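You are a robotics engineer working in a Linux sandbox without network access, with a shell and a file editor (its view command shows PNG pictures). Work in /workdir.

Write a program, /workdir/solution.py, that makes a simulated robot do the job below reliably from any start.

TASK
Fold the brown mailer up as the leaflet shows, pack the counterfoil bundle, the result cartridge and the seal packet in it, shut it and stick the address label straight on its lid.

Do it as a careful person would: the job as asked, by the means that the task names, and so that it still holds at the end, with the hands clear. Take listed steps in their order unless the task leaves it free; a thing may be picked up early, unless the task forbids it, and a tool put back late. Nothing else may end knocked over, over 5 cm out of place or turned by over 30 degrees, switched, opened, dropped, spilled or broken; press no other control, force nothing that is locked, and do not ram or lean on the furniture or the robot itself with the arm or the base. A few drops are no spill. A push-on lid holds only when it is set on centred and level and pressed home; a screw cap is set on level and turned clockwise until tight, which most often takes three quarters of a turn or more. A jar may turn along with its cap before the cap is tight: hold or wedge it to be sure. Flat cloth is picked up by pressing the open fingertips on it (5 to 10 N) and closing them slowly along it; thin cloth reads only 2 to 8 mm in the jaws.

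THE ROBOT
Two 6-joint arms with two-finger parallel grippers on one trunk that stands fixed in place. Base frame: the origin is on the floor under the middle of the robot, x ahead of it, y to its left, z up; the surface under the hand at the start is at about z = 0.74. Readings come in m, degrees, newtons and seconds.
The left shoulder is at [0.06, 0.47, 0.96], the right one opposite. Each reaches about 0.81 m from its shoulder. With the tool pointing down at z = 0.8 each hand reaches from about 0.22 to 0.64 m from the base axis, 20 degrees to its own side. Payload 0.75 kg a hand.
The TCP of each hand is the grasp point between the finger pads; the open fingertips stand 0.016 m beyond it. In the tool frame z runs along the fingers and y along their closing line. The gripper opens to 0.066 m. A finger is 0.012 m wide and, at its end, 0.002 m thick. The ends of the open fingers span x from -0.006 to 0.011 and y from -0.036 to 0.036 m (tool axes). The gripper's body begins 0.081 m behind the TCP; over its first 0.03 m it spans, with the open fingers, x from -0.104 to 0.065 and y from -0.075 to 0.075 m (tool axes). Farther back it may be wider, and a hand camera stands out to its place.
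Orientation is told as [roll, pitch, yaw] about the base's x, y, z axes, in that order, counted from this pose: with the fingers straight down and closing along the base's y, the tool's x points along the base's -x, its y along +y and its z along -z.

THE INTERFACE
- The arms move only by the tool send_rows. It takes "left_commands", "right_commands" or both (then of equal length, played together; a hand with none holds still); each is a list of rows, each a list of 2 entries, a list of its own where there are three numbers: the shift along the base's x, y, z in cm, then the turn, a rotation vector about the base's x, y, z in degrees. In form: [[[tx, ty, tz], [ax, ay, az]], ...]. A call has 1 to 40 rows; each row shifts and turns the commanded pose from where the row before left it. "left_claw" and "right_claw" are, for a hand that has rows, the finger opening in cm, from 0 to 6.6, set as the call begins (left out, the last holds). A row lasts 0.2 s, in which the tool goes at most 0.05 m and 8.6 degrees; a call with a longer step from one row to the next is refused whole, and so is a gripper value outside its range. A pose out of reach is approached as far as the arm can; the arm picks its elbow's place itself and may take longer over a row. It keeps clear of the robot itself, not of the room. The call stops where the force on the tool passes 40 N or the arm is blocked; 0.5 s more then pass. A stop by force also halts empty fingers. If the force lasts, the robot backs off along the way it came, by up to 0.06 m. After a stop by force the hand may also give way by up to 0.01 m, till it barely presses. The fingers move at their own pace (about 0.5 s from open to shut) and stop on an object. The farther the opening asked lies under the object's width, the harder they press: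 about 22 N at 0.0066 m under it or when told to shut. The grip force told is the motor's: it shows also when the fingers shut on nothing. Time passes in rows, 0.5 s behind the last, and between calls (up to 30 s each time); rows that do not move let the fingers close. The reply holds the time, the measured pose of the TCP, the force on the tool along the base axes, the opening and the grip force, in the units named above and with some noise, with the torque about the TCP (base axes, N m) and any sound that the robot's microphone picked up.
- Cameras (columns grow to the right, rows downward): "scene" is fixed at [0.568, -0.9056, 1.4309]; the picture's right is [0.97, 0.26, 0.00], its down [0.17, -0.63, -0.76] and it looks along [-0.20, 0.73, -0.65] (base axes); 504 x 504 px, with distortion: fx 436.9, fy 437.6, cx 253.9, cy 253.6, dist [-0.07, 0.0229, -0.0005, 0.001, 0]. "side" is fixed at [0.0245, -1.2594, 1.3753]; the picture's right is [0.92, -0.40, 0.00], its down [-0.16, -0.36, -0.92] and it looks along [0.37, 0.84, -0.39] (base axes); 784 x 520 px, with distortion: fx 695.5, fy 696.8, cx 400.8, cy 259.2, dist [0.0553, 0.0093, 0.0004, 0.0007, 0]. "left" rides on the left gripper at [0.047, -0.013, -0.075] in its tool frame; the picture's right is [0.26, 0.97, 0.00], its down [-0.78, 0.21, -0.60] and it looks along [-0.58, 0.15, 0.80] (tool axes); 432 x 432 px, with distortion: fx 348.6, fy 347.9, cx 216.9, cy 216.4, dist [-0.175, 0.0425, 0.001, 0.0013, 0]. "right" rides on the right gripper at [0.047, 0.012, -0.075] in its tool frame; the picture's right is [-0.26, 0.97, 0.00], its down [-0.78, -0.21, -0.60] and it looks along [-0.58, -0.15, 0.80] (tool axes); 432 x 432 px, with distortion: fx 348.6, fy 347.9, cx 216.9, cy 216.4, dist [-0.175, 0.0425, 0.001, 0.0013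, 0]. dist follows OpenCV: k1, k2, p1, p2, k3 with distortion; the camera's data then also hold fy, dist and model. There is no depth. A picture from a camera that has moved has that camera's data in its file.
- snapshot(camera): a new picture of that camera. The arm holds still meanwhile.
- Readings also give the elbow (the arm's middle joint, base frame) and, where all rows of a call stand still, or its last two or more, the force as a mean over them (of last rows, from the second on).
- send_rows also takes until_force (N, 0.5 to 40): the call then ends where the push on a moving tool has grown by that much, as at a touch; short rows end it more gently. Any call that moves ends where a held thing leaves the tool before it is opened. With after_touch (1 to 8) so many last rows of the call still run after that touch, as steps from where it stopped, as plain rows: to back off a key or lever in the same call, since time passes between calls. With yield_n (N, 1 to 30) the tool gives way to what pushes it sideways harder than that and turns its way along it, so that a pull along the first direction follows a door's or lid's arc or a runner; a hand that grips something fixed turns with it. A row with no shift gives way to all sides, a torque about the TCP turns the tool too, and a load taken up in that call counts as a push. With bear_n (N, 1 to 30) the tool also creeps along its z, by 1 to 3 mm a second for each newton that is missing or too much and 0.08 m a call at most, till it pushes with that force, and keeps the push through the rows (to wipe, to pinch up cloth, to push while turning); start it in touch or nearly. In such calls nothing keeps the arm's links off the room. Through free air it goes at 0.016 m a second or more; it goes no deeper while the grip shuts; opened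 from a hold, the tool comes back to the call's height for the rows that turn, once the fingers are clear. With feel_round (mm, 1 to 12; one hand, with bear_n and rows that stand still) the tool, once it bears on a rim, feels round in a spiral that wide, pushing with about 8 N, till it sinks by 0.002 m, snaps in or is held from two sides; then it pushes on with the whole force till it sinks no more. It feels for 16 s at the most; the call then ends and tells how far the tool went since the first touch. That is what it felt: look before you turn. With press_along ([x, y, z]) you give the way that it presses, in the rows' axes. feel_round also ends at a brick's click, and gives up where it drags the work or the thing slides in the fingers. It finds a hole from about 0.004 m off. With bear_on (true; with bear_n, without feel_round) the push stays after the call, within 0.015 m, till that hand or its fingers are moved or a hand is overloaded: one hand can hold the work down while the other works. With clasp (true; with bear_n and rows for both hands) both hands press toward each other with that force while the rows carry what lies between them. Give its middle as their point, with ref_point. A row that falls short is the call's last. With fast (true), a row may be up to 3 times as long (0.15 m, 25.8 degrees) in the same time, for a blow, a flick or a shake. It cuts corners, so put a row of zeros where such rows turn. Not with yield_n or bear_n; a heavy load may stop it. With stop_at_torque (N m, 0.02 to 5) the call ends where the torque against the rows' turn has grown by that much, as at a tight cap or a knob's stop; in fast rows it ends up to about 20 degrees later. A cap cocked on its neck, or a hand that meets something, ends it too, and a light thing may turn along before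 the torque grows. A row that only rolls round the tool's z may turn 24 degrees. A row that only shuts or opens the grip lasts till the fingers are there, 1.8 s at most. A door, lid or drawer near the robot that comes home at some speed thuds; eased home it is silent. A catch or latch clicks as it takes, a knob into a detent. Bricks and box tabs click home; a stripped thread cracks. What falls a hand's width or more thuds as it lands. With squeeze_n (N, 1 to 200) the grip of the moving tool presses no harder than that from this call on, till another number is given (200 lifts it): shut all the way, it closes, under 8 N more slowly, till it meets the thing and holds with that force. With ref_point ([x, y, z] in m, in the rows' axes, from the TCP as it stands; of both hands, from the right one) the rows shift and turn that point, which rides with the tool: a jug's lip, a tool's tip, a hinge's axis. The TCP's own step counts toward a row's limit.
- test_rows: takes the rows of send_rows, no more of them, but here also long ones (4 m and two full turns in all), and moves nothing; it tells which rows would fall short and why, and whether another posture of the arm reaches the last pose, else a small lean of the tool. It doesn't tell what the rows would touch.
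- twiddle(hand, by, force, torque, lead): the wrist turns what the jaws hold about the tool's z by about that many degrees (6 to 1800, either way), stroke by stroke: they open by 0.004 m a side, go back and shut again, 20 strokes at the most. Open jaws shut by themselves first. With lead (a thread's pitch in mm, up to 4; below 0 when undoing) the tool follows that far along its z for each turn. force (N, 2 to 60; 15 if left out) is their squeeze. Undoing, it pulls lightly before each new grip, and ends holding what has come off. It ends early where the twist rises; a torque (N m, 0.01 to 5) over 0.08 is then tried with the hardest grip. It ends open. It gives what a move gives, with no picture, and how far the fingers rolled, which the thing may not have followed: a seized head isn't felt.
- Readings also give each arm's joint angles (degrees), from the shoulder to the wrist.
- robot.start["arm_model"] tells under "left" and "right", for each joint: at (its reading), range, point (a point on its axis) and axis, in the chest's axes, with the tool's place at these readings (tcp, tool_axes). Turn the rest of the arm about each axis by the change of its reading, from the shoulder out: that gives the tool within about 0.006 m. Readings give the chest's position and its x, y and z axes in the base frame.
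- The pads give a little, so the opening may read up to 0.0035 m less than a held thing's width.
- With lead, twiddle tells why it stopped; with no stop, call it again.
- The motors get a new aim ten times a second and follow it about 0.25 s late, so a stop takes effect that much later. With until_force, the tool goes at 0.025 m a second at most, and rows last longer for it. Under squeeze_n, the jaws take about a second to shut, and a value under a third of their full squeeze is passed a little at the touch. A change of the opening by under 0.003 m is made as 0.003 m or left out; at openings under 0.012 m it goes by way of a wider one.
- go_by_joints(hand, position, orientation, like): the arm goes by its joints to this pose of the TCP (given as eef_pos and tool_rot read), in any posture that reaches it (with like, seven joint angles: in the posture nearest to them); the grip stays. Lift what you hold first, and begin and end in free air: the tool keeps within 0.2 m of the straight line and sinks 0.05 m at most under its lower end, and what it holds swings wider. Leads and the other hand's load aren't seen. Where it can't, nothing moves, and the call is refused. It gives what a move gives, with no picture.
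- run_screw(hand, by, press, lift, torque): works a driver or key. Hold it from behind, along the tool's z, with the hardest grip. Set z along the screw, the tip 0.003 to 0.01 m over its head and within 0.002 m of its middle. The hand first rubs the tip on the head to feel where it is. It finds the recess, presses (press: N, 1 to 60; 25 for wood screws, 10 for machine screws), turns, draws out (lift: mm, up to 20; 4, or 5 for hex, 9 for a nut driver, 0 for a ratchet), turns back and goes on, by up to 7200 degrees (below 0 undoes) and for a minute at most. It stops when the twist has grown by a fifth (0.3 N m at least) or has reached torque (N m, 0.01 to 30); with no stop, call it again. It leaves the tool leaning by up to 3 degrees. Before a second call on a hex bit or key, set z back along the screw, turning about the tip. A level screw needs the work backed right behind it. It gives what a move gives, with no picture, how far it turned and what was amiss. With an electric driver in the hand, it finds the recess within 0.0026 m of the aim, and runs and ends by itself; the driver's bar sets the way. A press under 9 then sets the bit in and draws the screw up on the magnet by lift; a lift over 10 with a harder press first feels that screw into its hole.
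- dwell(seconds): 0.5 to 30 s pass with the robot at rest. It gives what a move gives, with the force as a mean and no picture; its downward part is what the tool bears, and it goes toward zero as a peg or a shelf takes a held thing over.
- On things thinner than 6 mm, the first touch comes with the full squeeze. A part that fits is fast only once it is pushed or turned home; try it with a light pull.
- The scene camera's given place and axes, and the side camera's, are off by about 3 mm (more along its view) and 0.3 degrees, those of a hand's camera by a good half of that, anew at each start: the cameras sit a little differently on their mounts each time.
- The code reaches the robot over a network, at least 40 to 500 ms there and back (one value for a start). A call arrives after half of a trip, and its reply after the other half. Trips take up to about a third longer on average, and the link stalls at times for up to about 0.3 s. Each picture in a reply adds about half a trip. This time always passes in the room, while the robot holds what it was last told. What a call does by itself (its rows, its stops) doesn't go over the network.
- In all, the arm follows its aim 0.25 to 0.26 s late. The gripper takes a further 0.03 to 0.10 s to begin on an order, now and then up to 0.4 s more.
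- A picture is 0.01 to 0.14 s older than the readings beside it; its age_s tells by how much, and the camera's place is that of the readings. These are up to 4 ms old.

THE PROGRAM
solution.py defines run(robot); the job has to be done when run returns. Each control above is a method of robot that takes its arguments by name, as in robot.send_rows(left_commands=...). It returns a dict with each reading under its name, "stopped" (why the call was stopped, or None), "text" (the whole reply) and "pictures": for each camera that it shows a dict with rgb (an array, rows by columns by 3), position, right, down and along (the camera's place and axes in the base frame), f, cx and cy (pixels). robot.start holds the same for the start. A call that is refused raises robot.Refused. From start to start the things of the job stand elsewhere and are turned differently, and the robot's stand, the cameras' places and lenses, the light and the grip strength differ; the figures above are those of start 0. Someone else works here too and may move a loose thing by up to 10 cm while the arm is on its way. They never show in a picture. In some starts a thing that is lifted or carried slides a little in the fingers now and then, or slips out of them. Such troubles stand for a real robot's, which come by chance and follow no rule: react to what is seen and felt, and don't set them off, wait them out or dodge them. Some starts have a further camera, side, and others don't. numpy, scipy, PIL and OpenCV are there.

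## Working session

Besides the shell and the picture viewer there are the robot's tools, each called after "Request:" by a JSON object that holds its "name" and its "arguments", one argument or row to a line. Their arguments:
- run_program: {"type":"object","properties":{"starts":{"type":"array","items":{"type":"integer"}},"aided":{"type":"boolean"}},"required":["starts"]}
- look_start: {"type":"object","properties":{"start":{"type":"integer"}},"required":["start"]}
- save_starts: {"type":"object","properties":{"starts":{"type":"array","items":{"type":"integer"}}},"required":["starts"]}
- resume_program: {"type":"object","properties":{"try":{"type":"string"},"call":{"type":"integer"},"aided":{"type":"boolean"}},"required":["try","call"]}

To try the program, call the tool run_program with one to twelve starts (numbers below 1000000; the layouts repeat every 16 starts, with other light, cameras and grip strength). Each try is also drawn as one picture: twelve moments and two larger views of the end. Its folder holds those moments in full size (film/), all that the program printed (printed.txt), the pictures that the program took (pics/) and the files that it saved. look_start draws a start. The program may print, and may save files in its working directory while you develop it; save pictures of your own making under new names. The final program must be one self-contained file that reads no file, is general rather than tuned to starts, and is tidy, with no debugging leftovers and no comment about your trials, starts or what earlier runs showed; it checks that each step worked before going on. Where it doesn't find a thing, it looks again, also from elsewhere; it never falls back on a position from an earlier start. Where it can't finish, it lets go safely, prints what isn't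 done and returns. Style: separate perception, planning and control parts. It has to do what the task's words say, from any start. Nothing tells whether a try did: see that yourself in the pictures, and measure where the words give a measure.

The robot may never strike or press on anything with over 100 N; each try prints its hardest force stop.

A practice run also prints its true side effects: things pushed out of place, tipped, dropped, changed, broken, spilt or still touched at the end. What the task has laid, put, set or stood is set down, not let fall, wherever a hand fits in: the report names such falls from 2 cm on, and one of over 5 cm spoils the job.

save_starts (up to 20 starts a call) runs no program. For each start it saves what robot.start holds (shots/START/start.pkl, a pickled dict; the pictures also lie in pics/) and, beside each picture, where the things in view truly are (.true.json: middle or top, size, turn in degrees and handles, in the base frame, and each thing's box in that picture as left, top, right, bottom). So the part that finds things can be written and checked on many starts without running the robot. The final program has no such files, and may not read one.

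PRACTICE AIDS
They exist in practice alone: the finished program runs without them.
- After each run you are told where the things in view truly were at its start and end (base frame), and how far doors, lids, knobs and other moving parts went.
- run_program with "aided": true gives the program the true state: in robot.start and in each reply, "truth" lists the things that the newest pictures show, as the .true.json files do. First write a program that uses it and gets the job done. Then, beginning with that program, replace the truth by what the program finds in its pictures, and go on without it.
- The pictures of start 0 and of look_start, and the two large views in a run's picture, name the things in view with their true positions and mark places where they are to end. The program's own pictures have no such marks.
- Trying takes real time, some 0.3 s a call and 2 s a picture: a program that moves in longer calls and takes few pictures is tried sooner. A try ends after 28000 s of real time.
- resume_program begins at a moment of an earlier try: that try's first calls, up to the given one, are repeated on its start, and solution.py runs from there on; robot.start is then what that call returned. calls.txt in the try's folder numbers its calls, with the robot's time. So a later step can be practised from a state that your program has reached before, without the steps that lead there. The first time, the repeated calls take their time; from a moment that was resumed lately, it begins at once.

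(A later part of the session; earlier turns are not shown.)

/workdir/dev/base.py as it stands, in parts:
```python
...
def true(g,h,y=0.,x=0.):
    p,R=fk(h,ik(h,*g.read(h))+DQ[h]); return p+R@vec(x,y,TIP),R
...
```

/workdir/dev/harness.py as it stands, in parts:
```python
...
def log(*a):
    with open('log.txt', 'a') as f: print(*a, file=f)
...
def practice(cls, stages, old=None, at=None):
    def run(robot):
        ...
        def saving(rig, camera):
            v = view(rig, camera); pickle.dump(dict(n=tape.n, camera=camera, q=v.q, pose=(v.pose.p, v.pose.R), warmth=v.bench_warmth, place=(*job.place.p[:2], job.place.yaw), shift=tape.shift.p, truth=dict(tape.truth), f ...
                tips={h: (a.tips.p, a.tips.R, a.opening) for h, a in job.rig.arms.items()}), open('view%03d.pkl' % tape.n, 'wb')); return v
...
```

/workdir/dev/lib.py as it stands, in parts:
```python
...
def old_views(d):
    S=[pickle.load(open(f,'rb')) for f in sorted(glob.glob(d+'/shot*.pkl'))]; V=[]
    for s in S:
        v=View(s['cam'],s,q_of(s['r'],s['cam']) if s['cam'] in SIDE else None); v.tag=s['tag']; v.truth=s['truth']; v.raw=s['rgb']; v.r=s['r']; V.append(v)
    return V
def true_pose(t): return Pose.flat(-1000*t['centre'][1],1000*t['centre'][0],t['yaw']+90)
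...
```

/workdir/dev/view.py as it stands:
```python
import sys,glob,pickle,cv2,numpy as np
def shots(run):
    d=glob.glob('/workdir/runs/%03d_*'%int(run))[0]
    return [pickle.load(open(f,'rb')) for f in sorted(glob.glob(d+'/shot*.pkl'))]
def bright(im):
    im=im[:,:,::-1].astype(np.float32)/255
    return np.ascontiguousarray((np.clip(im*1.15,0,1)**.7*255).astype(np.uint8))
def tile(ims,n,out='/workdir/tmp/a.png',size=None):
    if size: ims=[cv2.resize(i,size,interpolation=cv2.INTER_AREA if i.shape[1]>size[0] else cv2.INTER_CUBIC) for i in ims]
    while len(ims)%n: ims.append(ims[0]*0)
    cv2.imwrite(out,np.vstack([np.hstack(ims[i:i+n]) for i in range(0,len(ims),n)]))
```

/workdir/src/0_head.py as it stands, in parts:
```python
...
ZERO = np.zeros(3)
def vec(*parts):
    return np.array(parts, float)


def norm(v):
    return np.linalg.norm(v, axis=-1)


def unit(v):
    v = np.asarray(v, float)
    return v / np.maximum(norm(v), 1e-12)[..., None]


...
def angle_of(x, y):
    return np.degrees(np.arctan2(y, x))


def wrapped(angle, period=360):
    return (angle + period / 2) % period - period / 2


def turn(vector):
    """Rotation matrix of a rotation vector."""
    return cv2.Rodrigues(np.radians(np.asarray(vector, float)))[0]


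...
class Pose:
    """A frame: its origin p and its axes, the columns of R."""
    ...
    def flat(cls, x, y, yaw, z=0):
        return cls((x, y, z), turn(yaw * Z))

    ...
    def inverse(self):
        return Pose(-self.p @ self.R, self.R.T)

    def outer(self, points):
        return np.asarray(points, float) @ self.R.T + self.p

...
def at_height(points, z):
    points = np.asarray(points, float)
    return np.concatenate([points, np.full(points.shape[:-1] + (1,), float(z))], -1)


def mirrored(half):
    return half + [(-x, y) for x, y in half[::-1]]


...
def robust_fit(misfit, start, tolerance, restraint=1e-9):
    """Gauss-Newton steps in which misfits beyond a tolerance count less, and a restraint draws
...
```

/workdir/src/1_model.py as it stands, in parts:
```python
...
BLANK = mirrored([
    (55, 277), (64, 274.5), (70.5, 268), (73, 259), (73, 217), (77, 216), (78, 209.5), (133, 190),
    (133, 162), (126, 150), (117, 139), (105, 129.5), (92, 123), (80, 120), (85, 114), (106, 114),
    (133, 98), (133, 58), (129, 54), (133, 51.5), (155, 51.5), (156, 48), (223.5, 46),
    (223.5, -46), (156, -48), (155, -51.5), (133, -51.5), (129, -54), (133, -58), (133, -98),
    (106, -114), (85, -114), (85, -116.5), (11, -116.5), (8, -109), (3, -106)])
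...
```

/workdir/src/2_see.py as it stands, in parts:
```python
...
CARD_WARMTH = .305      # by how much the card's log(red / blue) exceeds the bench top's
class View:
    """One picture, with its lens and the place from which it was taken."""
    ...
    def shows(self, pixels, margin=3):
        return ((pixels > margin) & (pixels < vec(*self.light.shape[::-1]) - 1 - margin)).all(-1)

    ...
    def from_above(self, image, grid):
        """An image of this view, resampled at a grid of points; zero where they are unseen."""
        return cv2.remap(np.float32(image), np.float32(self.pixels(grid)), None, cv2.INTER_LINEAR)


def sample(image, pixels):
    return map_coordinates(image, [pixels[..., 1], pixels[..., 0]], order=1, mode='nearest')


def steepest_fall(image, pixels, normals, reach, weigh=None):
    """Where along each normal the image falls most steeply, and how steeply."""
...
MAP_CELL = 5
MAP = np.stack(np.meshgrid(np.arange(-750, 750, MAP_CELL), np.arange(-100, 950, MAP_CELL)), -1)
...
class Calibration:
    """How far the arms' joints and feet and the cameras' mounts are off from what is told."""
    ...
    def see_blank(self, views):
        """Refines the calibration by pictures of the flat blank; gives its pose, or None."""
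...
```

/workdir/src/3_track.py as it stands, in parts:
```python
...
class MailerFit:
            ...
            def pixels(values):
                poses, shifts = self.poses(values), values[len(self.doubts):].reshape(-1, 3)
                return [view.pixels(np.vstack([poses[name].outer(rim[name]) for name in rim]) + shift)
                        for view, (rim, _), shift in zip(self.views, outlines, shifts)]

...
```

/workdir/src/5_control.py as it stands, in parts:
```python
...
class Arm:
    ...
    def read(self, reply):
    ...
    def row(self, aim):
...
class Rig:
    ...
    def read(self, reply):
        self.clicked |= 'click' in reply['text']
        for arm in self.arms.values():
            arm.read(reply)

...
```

View /workdir/tmp/a.png

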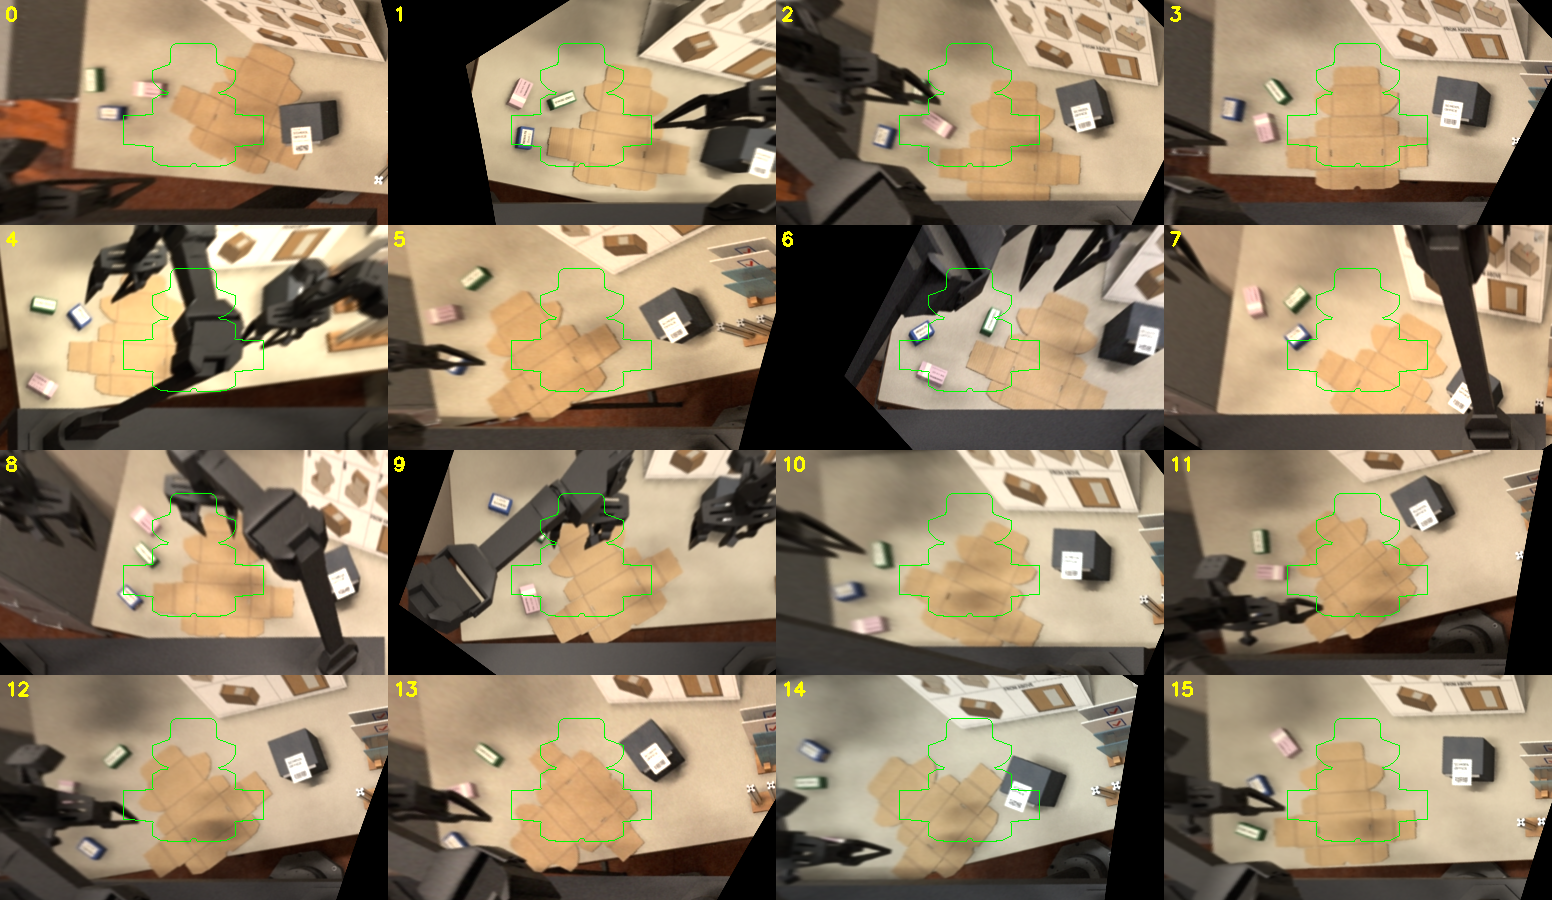

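```bash
cd /workdir && cat > tmp/t.py <<'E'
exec(open('/workdir/dev/lib.py').read())
import os
if not os.path.exists('tmp/cal.pkl'):
    out={}
    for d in sorted(glob.glob('runs/042_start*')):
        V=old_views(d); C=Calibration(); B=C.see_blank(V); T={}
        for v in V:
            for t in (v.truth.values() if isinstance(v.truth,dict) else v.truth): T[t['name']]=t
        n=int(d.split('start')[1])
        for f in glob.glob('/workdir/shots/%d/pics/*.true.json'%n):
            for t in json.load(open(f))['things']: T.setdefault(t['name'],t)
        out[n]=([(v.camera,dict(rgb=v.raw,f=v.focal[0],fy=v.focal[1],cx=v.centre[0],cy=v.centre[1],dist=v.distortion,right=X,down=Y,along=Z,position=ZERO),v.q,(v.pose.p,v.pose.R),v.bench_warmth) for v in V],(*B.p[:2],B.yaw),T)
        print(n,len(V),(B.p-true_pose(T['brown mailer']).p).round(1),[v.camera[0] for v in V])
    pickle.dump(out,open('tmp/cal.pkl','wb'))
E
python3 tmp/t.py; cat >> dev/lib.py <<'E'
def cal_sets():
    out={}
    for n,(S,B,T) in pickle.load(open('/workdir/tmp/cal.pkl','rb')).items():
        V=[]
        for c,p,q,P,w in S:
            v=View(c,p,q); v.pose=Pose(*P); v.bench_warmth=w; v.raw=np.asarray(p['rgb']); V.append(v)
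        out[n]=V,Pose.flat(*B),T
    return out
E
cat > tmp/t.py <<'E'
exec(open('/workdir/dev/lib.py').read())
rows=[]
for n,(V,B,T) in cal_sets().items():
    S=Pose(B.p-true_pose(T['brown mailer']).p); row=[]
    for k,z,pts in (('counterfoil bundle',16,[(38,18),(0,0)]),('result cartridge',17,[(31,19),(20,8)]),('seal packet',16,[(34,15),(20,4)]),('address label',75,[(24,30),(45,60)])):
        P=S*true_pose(T[k]); 
        if k=='address label': P=P
        W=[v for v in V if v.q is not None and v.shows(v.pixels(P.outer(z*Z)[None]),50)[0] and sample(v.light,v.pixels(P.outer(z*Z)[None]))[0]>60]
        if not W: row.append(np.zeros((160,160,3),np.uint8)); continue
        v=W[0]; m=v.lit&(abs(v.warmth-v.bench_warmth)<.04); b=np.median(v.rgb[m],0)
        print(n,k[-6:],T[k]['size'] if n==0 else '',b.round(),[(v.rgb[tuple(np.int32(v.pixels(P.outer((*p,z))[None])[0,::-1]))]/b).round(2) for p in pts])
        c=v.pixels(P.outer(z*Z)[None])[0]; row.append(cv2.resize(cv2.getRectSubPix(v.raw,(130,130),tuple(c)),(160,160)))
    rows.append(np.vstack(row))
cv2.imwrite('tmp/a.png',np.hstack(rows)[...,::-1])
E
python3 tmp/t.py | sed 's/array//g; s/, dtype=float32//g'; cat dev/e19.py | head -20
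```

```text
0 24 [-2.7 -6.3  0. ] ['l', 'r', 's', 'l', 'r', 'l', 'r', 'l', 'r', 'l', 'r', 'l', 'r', 'l', 'r', 'l', 'r', 'l', 'r', 'l', 'r', 'l', 'r', 's']
1 22 [1.1 1.6 0. ] ['l', 'r', 's', 'l', 'r', 'l', 'r', 'l', 'r', 'l', 'r', 'l', 'r', 'l', 'r', 'l', 'r', 'l', 'r', 'l', 'r', 's']
13 25 [  0.5 -10.1   0. ] ['l', 'r', 's', 'l', 'r', 'l', 'r', 'l', 'r', 'l', 'r', 'l', 'r', 'l', 'r', 'l', 'r', 'l', 'r', 'l', 'r', 'l', 'r', 'l', 'r']
2 22 [3.7 6.2 0. ] ['l', 'r', 's', 'l', 'r', 'l', 'r', 'l', 'r', 'l', 'r', 'l', 'r', 'l', 'r', 'l', 'r', 'l', 'r', 'l', 'r', 's']
4 22 [2.1 3.5 0. ] ['l', 'r', 's', 'l', 'r', 'l', 'r', 'l', 'r', 'l', 'r', 'l', 'r', 'l', 'r', 'l', 'r', 'l', 'r', 'l', 'r', 's']
5 22 [2.2 4.5 0. ] ['l', 'r', 's', 'l', 'r', 'l', 'r', 'l', 'r', 'l', 'r', 'l', 'r', 'l', 'r', 'l', 'r', 'l', 'r', 'l', 'r', 's']
9 22 [-1.9 -5.2  0. ] ['l', 'r', 's', 'l', 'r', 'l', 'r', 'l', 'r', 'l', 'r', 'l', 'r', 'l', 'r', 'l', 'r', 'l', 'r', 'l', 'r', 's']
0 bundle [0.085, 0.045, 0.016] [165. 145. 117.] [([0.96, 0.87, 1.01]), ([1.26, 1.14, 1.36])]
0 tridge [0.068, 0.044, 0.017] [176. 155. 125.] [([0.26, 0.34, 0.6 ]), ([1.32, 1.35, 1.44])]
0 packet [0.075, 0.036, 0.016] [176. 155. 125.] [([0.41, 0.66, 0.54]), ([1.29, 1.35, 1.43])]
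0  label [0.055, 0.075, 0.0] [145. 126. 100.] [([1.52, 1.6 , 1.74]), ([0.4 , 0.46, 0.54])]
1 bundle  [133. 124. 102.] [([1.31, 1.19, 1.41]), ([1.29, 1.17, 1.39])]
1 tridge  [145. 136. 112.] [([0.48, 0.57, 0.87]), ([1.26, 1.3 , 1.37])]
1 packet  [145. 136. 112.] [([0.52, 0.79, 0.66]), ([1.42, 1.48, 1.56])]
1  label  [179. 164. 134.] [([1.43, 1.56, 1.79]), ([0.21, 0.2 , 0.19])]
13 bundle  [133. 115.  93.] [([1.13, 1.02, 1.2 ]), ([1.08, 0.97, 1.14])]
13 tridge  [133. 115.  93.] [([0.4 , 0.52, 0.93]), ([0.95, 0.98, 1.01])]
13 packet  [133. 115.  93.] [([0.46, 0.57, 0.48]), ([0.98, 1.06, 1.07])]
13  label  [124. 110.  91.] [([1.53, 1.62, 1.78]), ([0.39, 0.43, 0.53])]
2 bundle  [155. 140. 113.] [([1.26, 1.13, 1.35]), ([1.12, 1.01, 1.2 ])]
2 tridge  [154. 140. 113.] [([0.38, 0.5 , 0.88]), ([0.91, 0.92, 0.96])]
2 packet  [154. 140. 113.] [([0.63, 0.86, 0.76]), ([1.27, 1.34, 1.41])]
2  label  [205. 172. 137.] [([1.25, 1.48, 1.68]), ([0.42, 0.47, 0.55])]
4 bundle  [142. 129. 103.] [([1.23, 1.12, 1.33]), ([1.19, 1.07, 1.27])]
4 tridge  [142. 129. 103.] [([0.36, 0.43, 0.64]), ([1.01, 1.12, 1.43])]
4 packet  [142. 129. 103.] [([0.33, 0.54, 0.4 ]), ([1.14, 1.23, 1.26])]
4  label  [176. 158. 126.] [([1.32, 1.42, 1.59]), ([0.44, 0.49, 0.58])]
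5 bundle  [167. 141. 110.] [([0.98, 0.88, 1.03]), ([1.21, 1.09, 1.3 ])]
5 tridge  [167. 141. 110.] [([0.32, 0.43, 0.79]), ([0.71, 0.71, 0.71])]
5 packet  [167. 141. 110.] [([0.28, 0.47, 0.36]), ([1.42, 1.5 , 1.6 ])]
5  label  [168. 149. 120.] [([1.4 , 1.46, 1.6 ]), ([0.4 , 0.44, 0.54])]
9 bundle  [148. 135. 110.] [([1.18, 1.08, 1.27]), ([1.07, 0.97, 1.14])]
9 tridge  [156. 143. 117.] [([0.3 , 0.4 , 0.73]), ([1.3 , 1.33, 1.45])]
9 packet  [148. 135. 110.] [([0.52, 0.75, 0.63]), ([1.27, 1.34, 1.41])]
9  label  [156. 141. 115.] [([1.5 , 1.59, 1.76]), ([0.4 , 0.45, 0.54])]
@guard
def run(robot):
    g=Rig(Tape(robot)); s=Work.__new__(Work); s.g=g; s.O=vec(.39,0,.74); s.M=rz(-90)
    for h in SIDE: g.anchor(h)
    def look(h,R,x,y,d):
        c=vec(SX[h]*x,y,0)-d*R@unit((-.58,-.15*SX[h],.8)); return s.at(c-R@vec(43,12*SX[h],-91),R)
    for f,x,y,d in ((lambda h:along_x(h,0,12),330,20,400),(lambda h:along_x(h,10,10),80,30,400),(lambda h:along_x(h,0,0),110,60,260),(lambda h:along_x(h,42,10),70,0,270),(lambda h:along_x(h,15,28),100,0,240),
            (lambda h:along_y(h,10),50,60,300),(lambda h:along_y(h,-10),80,-20,240),(lambda h:along_x(h,10,-15,1),120,60,250),(lambda h:along_x(h,0,3,1),140,-60,230),(lambda h:along_x(h,20,0),60,120,230)):
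        g.go(**{h:look(h,f(h),x,y,d) for h in SIDE},turn=8,hold=2)
        for h in SIDE: g.snap(h,'cal')
        if x==330: g.snap('scene')
    s.sync()
    for x,y,t in ((110,0,10),(120,0,30)):
        B=lambda z,f=0:{h:(s.O+rz(-90)@vec(SX[h]*x,y,z)/1000,rz(-90)@along_x(h,t),-f*Z) for h in SIDE}
        g.go(**B(70),claws={h:.012 for h in SIDE}); g.go(**B(20)); g.go(**B(-10),step=.004,hold=2)
        for h in SIDE: g.snap(h,'touch')
        g.go(**B(70))
```

View /workdir/tmp/a.png

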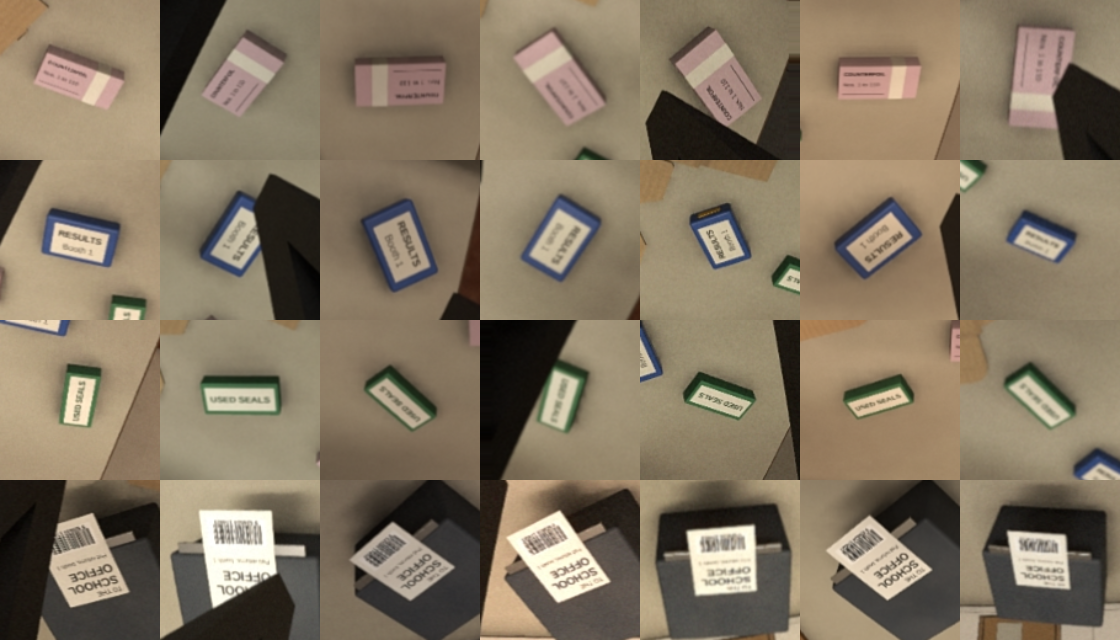

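```bash
cd /workdir && git init -q . 2>/dev/null; cp -r src tmp/src_063; ./ed 2 <<'E'
        self.warmth = np.log(self.rgb[..., 0] / self.rgb[..., 2])
        self.bench_warmth = 0
=====
        self.warmth = np.log(self.rgb[..., 0] / self.rgb[..., 2])
        self.bench_tint = np.zeros(2)

    @property
    def tint(self):
        """By how much log(red / green) and log(blue / green) exceed the bench top's."""
        return np.log(self.rgb[..., ::2] / self.rgb[..., 1:2]) - self.bench_tint

    @property
    def bench_warmth(self):
        return self.bench_tint[0] - self.bench_tint[1]
#####
def bench_warmth(views):
.....
    return np.argmax(counts[:-apart] + counts[apart:]) / 100 - .495
=====
def bench_tint(views):
    """The bench top's tint in one camera's pictures of bench and card."""
    warmth = np.concatenate([view.warmth[view.lit] for view in views])
    tints = np.concatenate([view.tint[view.lit] + view.bench_tint for view in views])
    counts = np.sqrt(gaussian_filter1d(np.histogram(warmth, 200, (-.5, 1.5))[0] * 1., 2))
    apart = round(100 * CARD_WARMTH)
    bench = np.argmax(counts[:-apart] + counts[apart:]) / 100 - .495
    return np.median(tints[abs(warmth - bench) < .03], 0)
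#####
        self.bench_warmth, self.blanks, self.sightings = {}, [], []
=====
        self.bench_tints, self.blanks, self.sightings = {}, [], []
#####
            if view.camera not in self.bench_warmth:
.....
            view.bench_warmth = self.bench_warmth[view.camera]
=====
            if view.camera not in self.bench_tints:
                same = [other for other in views if other.camera == view.camera]
                self.bench_tints[view.camera] = bench_tint(same)
            view.bench_tint = self.bench_tints[view.camera]
E
./ed 5 <<'E'
        view.bench_warmth = self.calibration.bench_warmth.get(camera, 0)
=====
        view.bench_tint = self.calibration.bench_tints.get(camera, view.bench_tint)
E
sed -i 's/warmth=v.bench_warmth/warmth=v.bench_tint/' dev/harness.py
./ed dev/lib.py <<'E'
v.bench_warmth=d['warmth']
=====
set_tint(v,d['warmth'])
#####
v.bench_warmth=w;
=====
set_tint(v,w);
#####
def run_dir(run)
=====
def set_tint(v,w):
    if np.ndim(w): v.bench_tint=w
    else: v.bench_tint=np.median(v.tint[v.lit&(abs(v.warmth-w)<.03)],0)
def run_dir(run)
#####
        out[n]=V,Pose.flat(*B),T
=====
        for c in ('left','right','scene'):
            W=[v for v in V if v.camera==c]; t=bench_tint(W)
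            for v in W: v.bench_tint=t
        out[n]=V,Pose.flat(*B),T
E
cat ed | head -30; cat > src/3b_things.py <<'E'
# --------------------------------------------------------------------------------------------
# Perception: the things to pack, the label and the bare bench
# --------------------------------------------------------------------------------------------

def grid_about(centre, reach, cell):
    steps = np.arange(-reach, reach, cell)
    return np.stack(np.meshgrid(centre[0] + steps, centre[1] + steps), -1)


def find_thing(thing, views, near=None, floor=0):
    """The pose of a thing's underside, by the best patch of its colour and size; or None."""
    length, width, height = thing.size
    cell = 2.5 if near is None else 1
    grid = grid_about((0, 450), 750, cell) if near is None else grid_about(near, 190, cell)
    disc = cv2.getStructuringElement(cv2.MORPH_ELLIPSE, (int(24 / cell) | 1,) * 2)
    best, least = None, 16
    for view in views:
        tint = view.tint / norm(thing.tint)
        share = tint @ unit(thing.tint)
        coloured = ((share > .5) & (share < 2) & (share > .85 * norm(tint))
                    & (view.light > .15 * np.percentile(view.light, 80)))
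        coloured = cv2.morphologyEx(np.uint8(coloured), cv2.MORPH_OPEN, np.ones((2, 2)))
        seen = view.from_above(coloured, at_height(grid, floor + height)) > .5
        count, patches = cv2.connectedComponents(cv2.morphologyEx(np.uint8(seen), cv2.MORPH_CLOSE, disc))
        areas = np.bincount(patches[seen], minlength=count) * cell**2 / (length * width)
        for k in np.flatnonzero((areas > .15) & (areas < 1.5)):
            corners = cv2.boxPoints(cv2.minAreaRect(np.float32(grid[seen & (patches == k)])))
            across, along = sorted(np.diff(corners[:3], axis=0), key=norm)
            off = abs(norm(along) - length) + abs(norm(across) - width) + 6 * (view.q is None)
            if off < least:
                best, least = Pose.flat(*corners.mean(0), angle_of(*along), floor), off
    return best


def mean_under(image, outline, yaw):
    """For each cell of the map, an image's mean within an outline that is laid there."""
    shape = np.zeros((61, 61), np.float32)
    cv2.fillPoly(shape, [np.int32(outline @ turn(-yaw * Z)[:2, :2] / MAP_CELL + 30.5)], 1)
    return cv2.filter2D(image, -1, shape / shape.sum(), borderType=cv2.BORDER_CONSTANT)


def find_label(views):
    """The label's rough pose, as a light patch on the feeder's dark top; or None."""
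    beside = mirrored([(57, 100), (57, -4), (33, -4), (33, 43)])
    yaws, total = np.arange(0, 360, 5), 0
    for view in views:
        blue = cv2.morphologyEx(view.rgb[..., 2], cv2.MORPH_CLOSE, np.ones((5, 5)))
        level = view.from_above(blue / np.median(blue[view.lit]), at_height(MAP, FEEDER_HEIGHT))
        light = np.float32(np.interp(level, (.6, 1.4), (-1, 1)))
        dark = np.float32(np.interp(level, (.15, .3, .7, .95), (0, 1, 1, -1)))
        total += np.array([np.maximum(0, np.minimum(mean_under(light, .85 * LABEL, yaw),
                                                    mean_under(dark, beside, yaw)))**2 for yaw in yaws])
    k, row, column = np.unravel_index(total.argmax(), total.shape)
    return Pose.flat(*MAP[row, column], yaws[k], FEEDER_HEIGHT) if total.max() > .3 else None


def fit_label(views, pose):
    """Moves the label within its plane onto its edges in close pictures; None if it is not there."""
    points, ways = along_edges(at_height(LABEL, 0), 2.5)
    images = [np.log(30 + cv2.morphologyEx(view.rgb[..., 2], cv2.MORPH_CLOSE, np.ones((11, 11))))
              for view in views]
    for reach in (24, 14, 8, 4):
        def pixels(change):
            return [view.pixels((pose * Pose.flat(*change)).outer(points)) for view in views]

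        normals = [view.normals(pose.outer(points), ways @ pose.R.T) for view in views]
        edges = [steepest_fall(*parts, reach) for parts in zip(images, pixels(ZERO), normals)]
        found, fall = (np.concatenate(part) for part in zip(*edges))

        def misfit(change):
            return ((np.vstack(pixels(change)) - found) * np.vstack(normals)).sum(1) * (fall > .012)

        change, off, _ = robust_fit(misfit, ZERO, reach / 8, restraint=.01)
        pose = pose * Pose.flat(*change)
    return pose if np.mean((fall > .012) & (abs(off) < 2.5)) > .5 else None


def bare_bench(views, blank):
    """The cells of the map that are seen to be bench top, or that lie under the flat blank."""
    under = cells_within(blank.outer(at_height(BLANK, 0)))
    bare = under.copy()
    for view in views:
        plain = gaussian_gradient_magnitude(np.log(view.light), 1) < .022
        plain &= view.lit & (norm(cv2.blur(view.tint, (3, 3))) < .12)
        count, patches = cv2.connectedComponents(cv2.erode(np.uint8(plain), np.ones((3, 3))))
        pixels = view.pixels(at_height(MAP, 0))
        seen = map_coordinates(patches, [pixels[..., 1], pixels[..., 0]], order=0) * ~under
        at_blank = np.bincount(seen[maximum_filter(under, 13)], minlength=count) > 40
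        at_blank[np.bincount(patches.ravel())[1:].argmax() + 1 if count > 1 else 0] = True
        bare |= (seen > 0) & at_blank[seen]
    return bare


E
./ed 0 <<'E'
from scipy.ndimage import gaussian_filter1d, map_coordinates, maximum_filter
=====
from scipy.ndimage import (distance_transform_edt, gaussian_filter1d, gaussian_gradient_magnitude,
                           map_coordinates, maximum_filter)
#####
def along_edges(corners, spacing, closed=True):
=====
def rectangle(left, right, near, far):
    return vec((right, far), (right, near), (left, near), (left, far))


def along_edges(corners, spacing, closed=True):
E
./ed 2 <<'E'
def blank_scores(view, yaws):
=====
def cells_within(*outlines):
    cells = np.zeros(MAP.shape[:2], np.uint8)
    for outline in outlines:
        cv2.fillPoly(cells, [np.int32(16 * (outline[:, :2] - MAP[0, 0]) / MAP_CELL)], 1, shift=4)
    return cells > 0


def blank_scores(view, yaws):
E
cat >> src/1_model.py <<'E'
Thing = namedtuple('Thing', 'name size tint')   # the tint is its colour against the bench top's
CARTRIDGE = Thing('result cartridge', (68, 44, 17), (-.25, .52))
PACKET = Thing('seal packet', (75, 36, 16), (-.42, -.2))
BUNDLE = Thing('counterfoil bundle', (85, 45, 16), (.1, .17))
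THINGS = (CARTRIDGE, PACKET, BUNDLE)

LABEL = rectangle(-27.5, 27.5, -37.5, 37.5)     # its near end stands out over the feeder's edge
FEEDER, FEEDER_HEIGHT = rectangle(-60, 60, -14, 104), 75


E
cat > tmp/t.py <<'E'
exec(open('/workdir/dev/lib.py').read())
ims=[]
for n,(V,B,T) in cal_sets().items():
    V=V[:15]; S=Pose(B.p-true_pose(T['brown mailer']).p); o=[]; t0=time.time()
    for th in THINGS:
        P=find_thing(th,V); d=P and (S*true_pose(T[th.name])).inverse()*P; o.append(d and '%.1f,%.1f,%.1f'%(*d.p[:2],wrapped(d.yaw,180)))
    t1=time.time(); P=find_label(V); L=S*true_pose(T['address label']); d=L.inverse()*P; o.append('L %.1f,%.1f,%.1f'%(*d.p[:2],d.yaw)); t2=time.time()
    Q=fit_label([V[1]],P); d=Q and L.inverse()*Q; o.append(d and 'fit %.1f,%.1f,%.1f'%(*d.p[:2],d.yaw))
    F=bare_bench(V,B); print(n,o,'%.1f %.1f %.1f'%(t1-t0,t2-t1,time.time()-t2))
    v=V[2]; im=np.clip(v.from_above(v.rgb,at_height(MAP,0))*170/np.percentile(v.light,85),0,255); im[F]=im[F]*.6+(0,100,0); ims.append(cv2.resize(np.uint8(im[::-1]),None,fx=1.3,fy=1.3))
ims.append(ims[0]*0)
cv2.imwrite('tmp/a.png',np.vstack([np.hstack(ims[k:k+4]) for k in (0,4)])[...,::-1])
E
python3 tmp/t.py
```

```text
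#!/usr/bin/env python3
# ed FILE <<< "old\n=====\nnew\n#####\n..."
import sys,glob
p=glob.glob('/workdir/src/%s*'%sys.argv[1])[0] if sys.argv[1][0].isdigit() else '/workdir/'+sys.argv[1]; s=open(p).read()
for part in sys.stdin.read().rstrip('\n').split('\n#####\n'):
    a,b=(part+'\n').split('\n=====\n'); b=b[:-1] if b.endswith('\n') else b
    if '\n.....\n' in a:
        x,y=a.split('\n.....\n'); assert s.count(x)==1,(s.count(x),x); i=s.index(x); a=s[i:s.index(y,i+len(x))+len(y)]
    assert s.count(a)==1,(s.count(a),a); s=s.replace(a+'\n','') if b=='' else s.replace(a,b)
open(p,'w').write(s)
0 ['1.3,0.3,3.0', '2.9,-0.8,-1.0', '434.2,229.8,-19.6', 'L -1.0,3.4,0.0', 'fit 0.4,3.5,-0.8'] 1.4 5.2 0.2
1 ['-0.9,-0.8,-0.1', '-12.7,15.0,28.9', '2.2,-0.1,-0.0', 'L -338.6,287.9,143.0', None] 1.4 5.2 0.2
13 ['6.8,-0.6,0.2', '-3.0,-1.3,0.1', '-1.9,4.5,-2.0', 'L -0.5,6.8,3.0', 'fit 1.9,4.4,-0.8'] 1.3 5.2 0.2
2 ['0.4,1.8,-1.4', '-3.8,-0.2,-0.5', '-1.4,-0.6,0.0', 'L -0.0,-1.3,1.0', 'fit 1.1,-1.0,-0.2'] 1.4 5.2 0.2
4 ['-1.0,-2.2,-0.1', None, '374.3,695.4,-51.9', 'L -1.3,3.4,4.0', 'fit -3.5,1.3,-0.4'] 1.2 5.1 0.2
5 ['1.6,1.0,-0.7', '5.9,13.2,-24.1', '-0.1,-0.7,0.0', 'L 1.4,-1.3,0.0', 'fit 1.1,-0.2,-0.1'] 1.3 5.2 0.2
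9 ['3.2,2.7,0.0', '19.1,1.9,-4.9', '0.0,-0.5,-0.3', 'L 2.9,0.7,10.0', 'fit -0.0,0.0,-0.1'] 1.4 5.1 0.2
```

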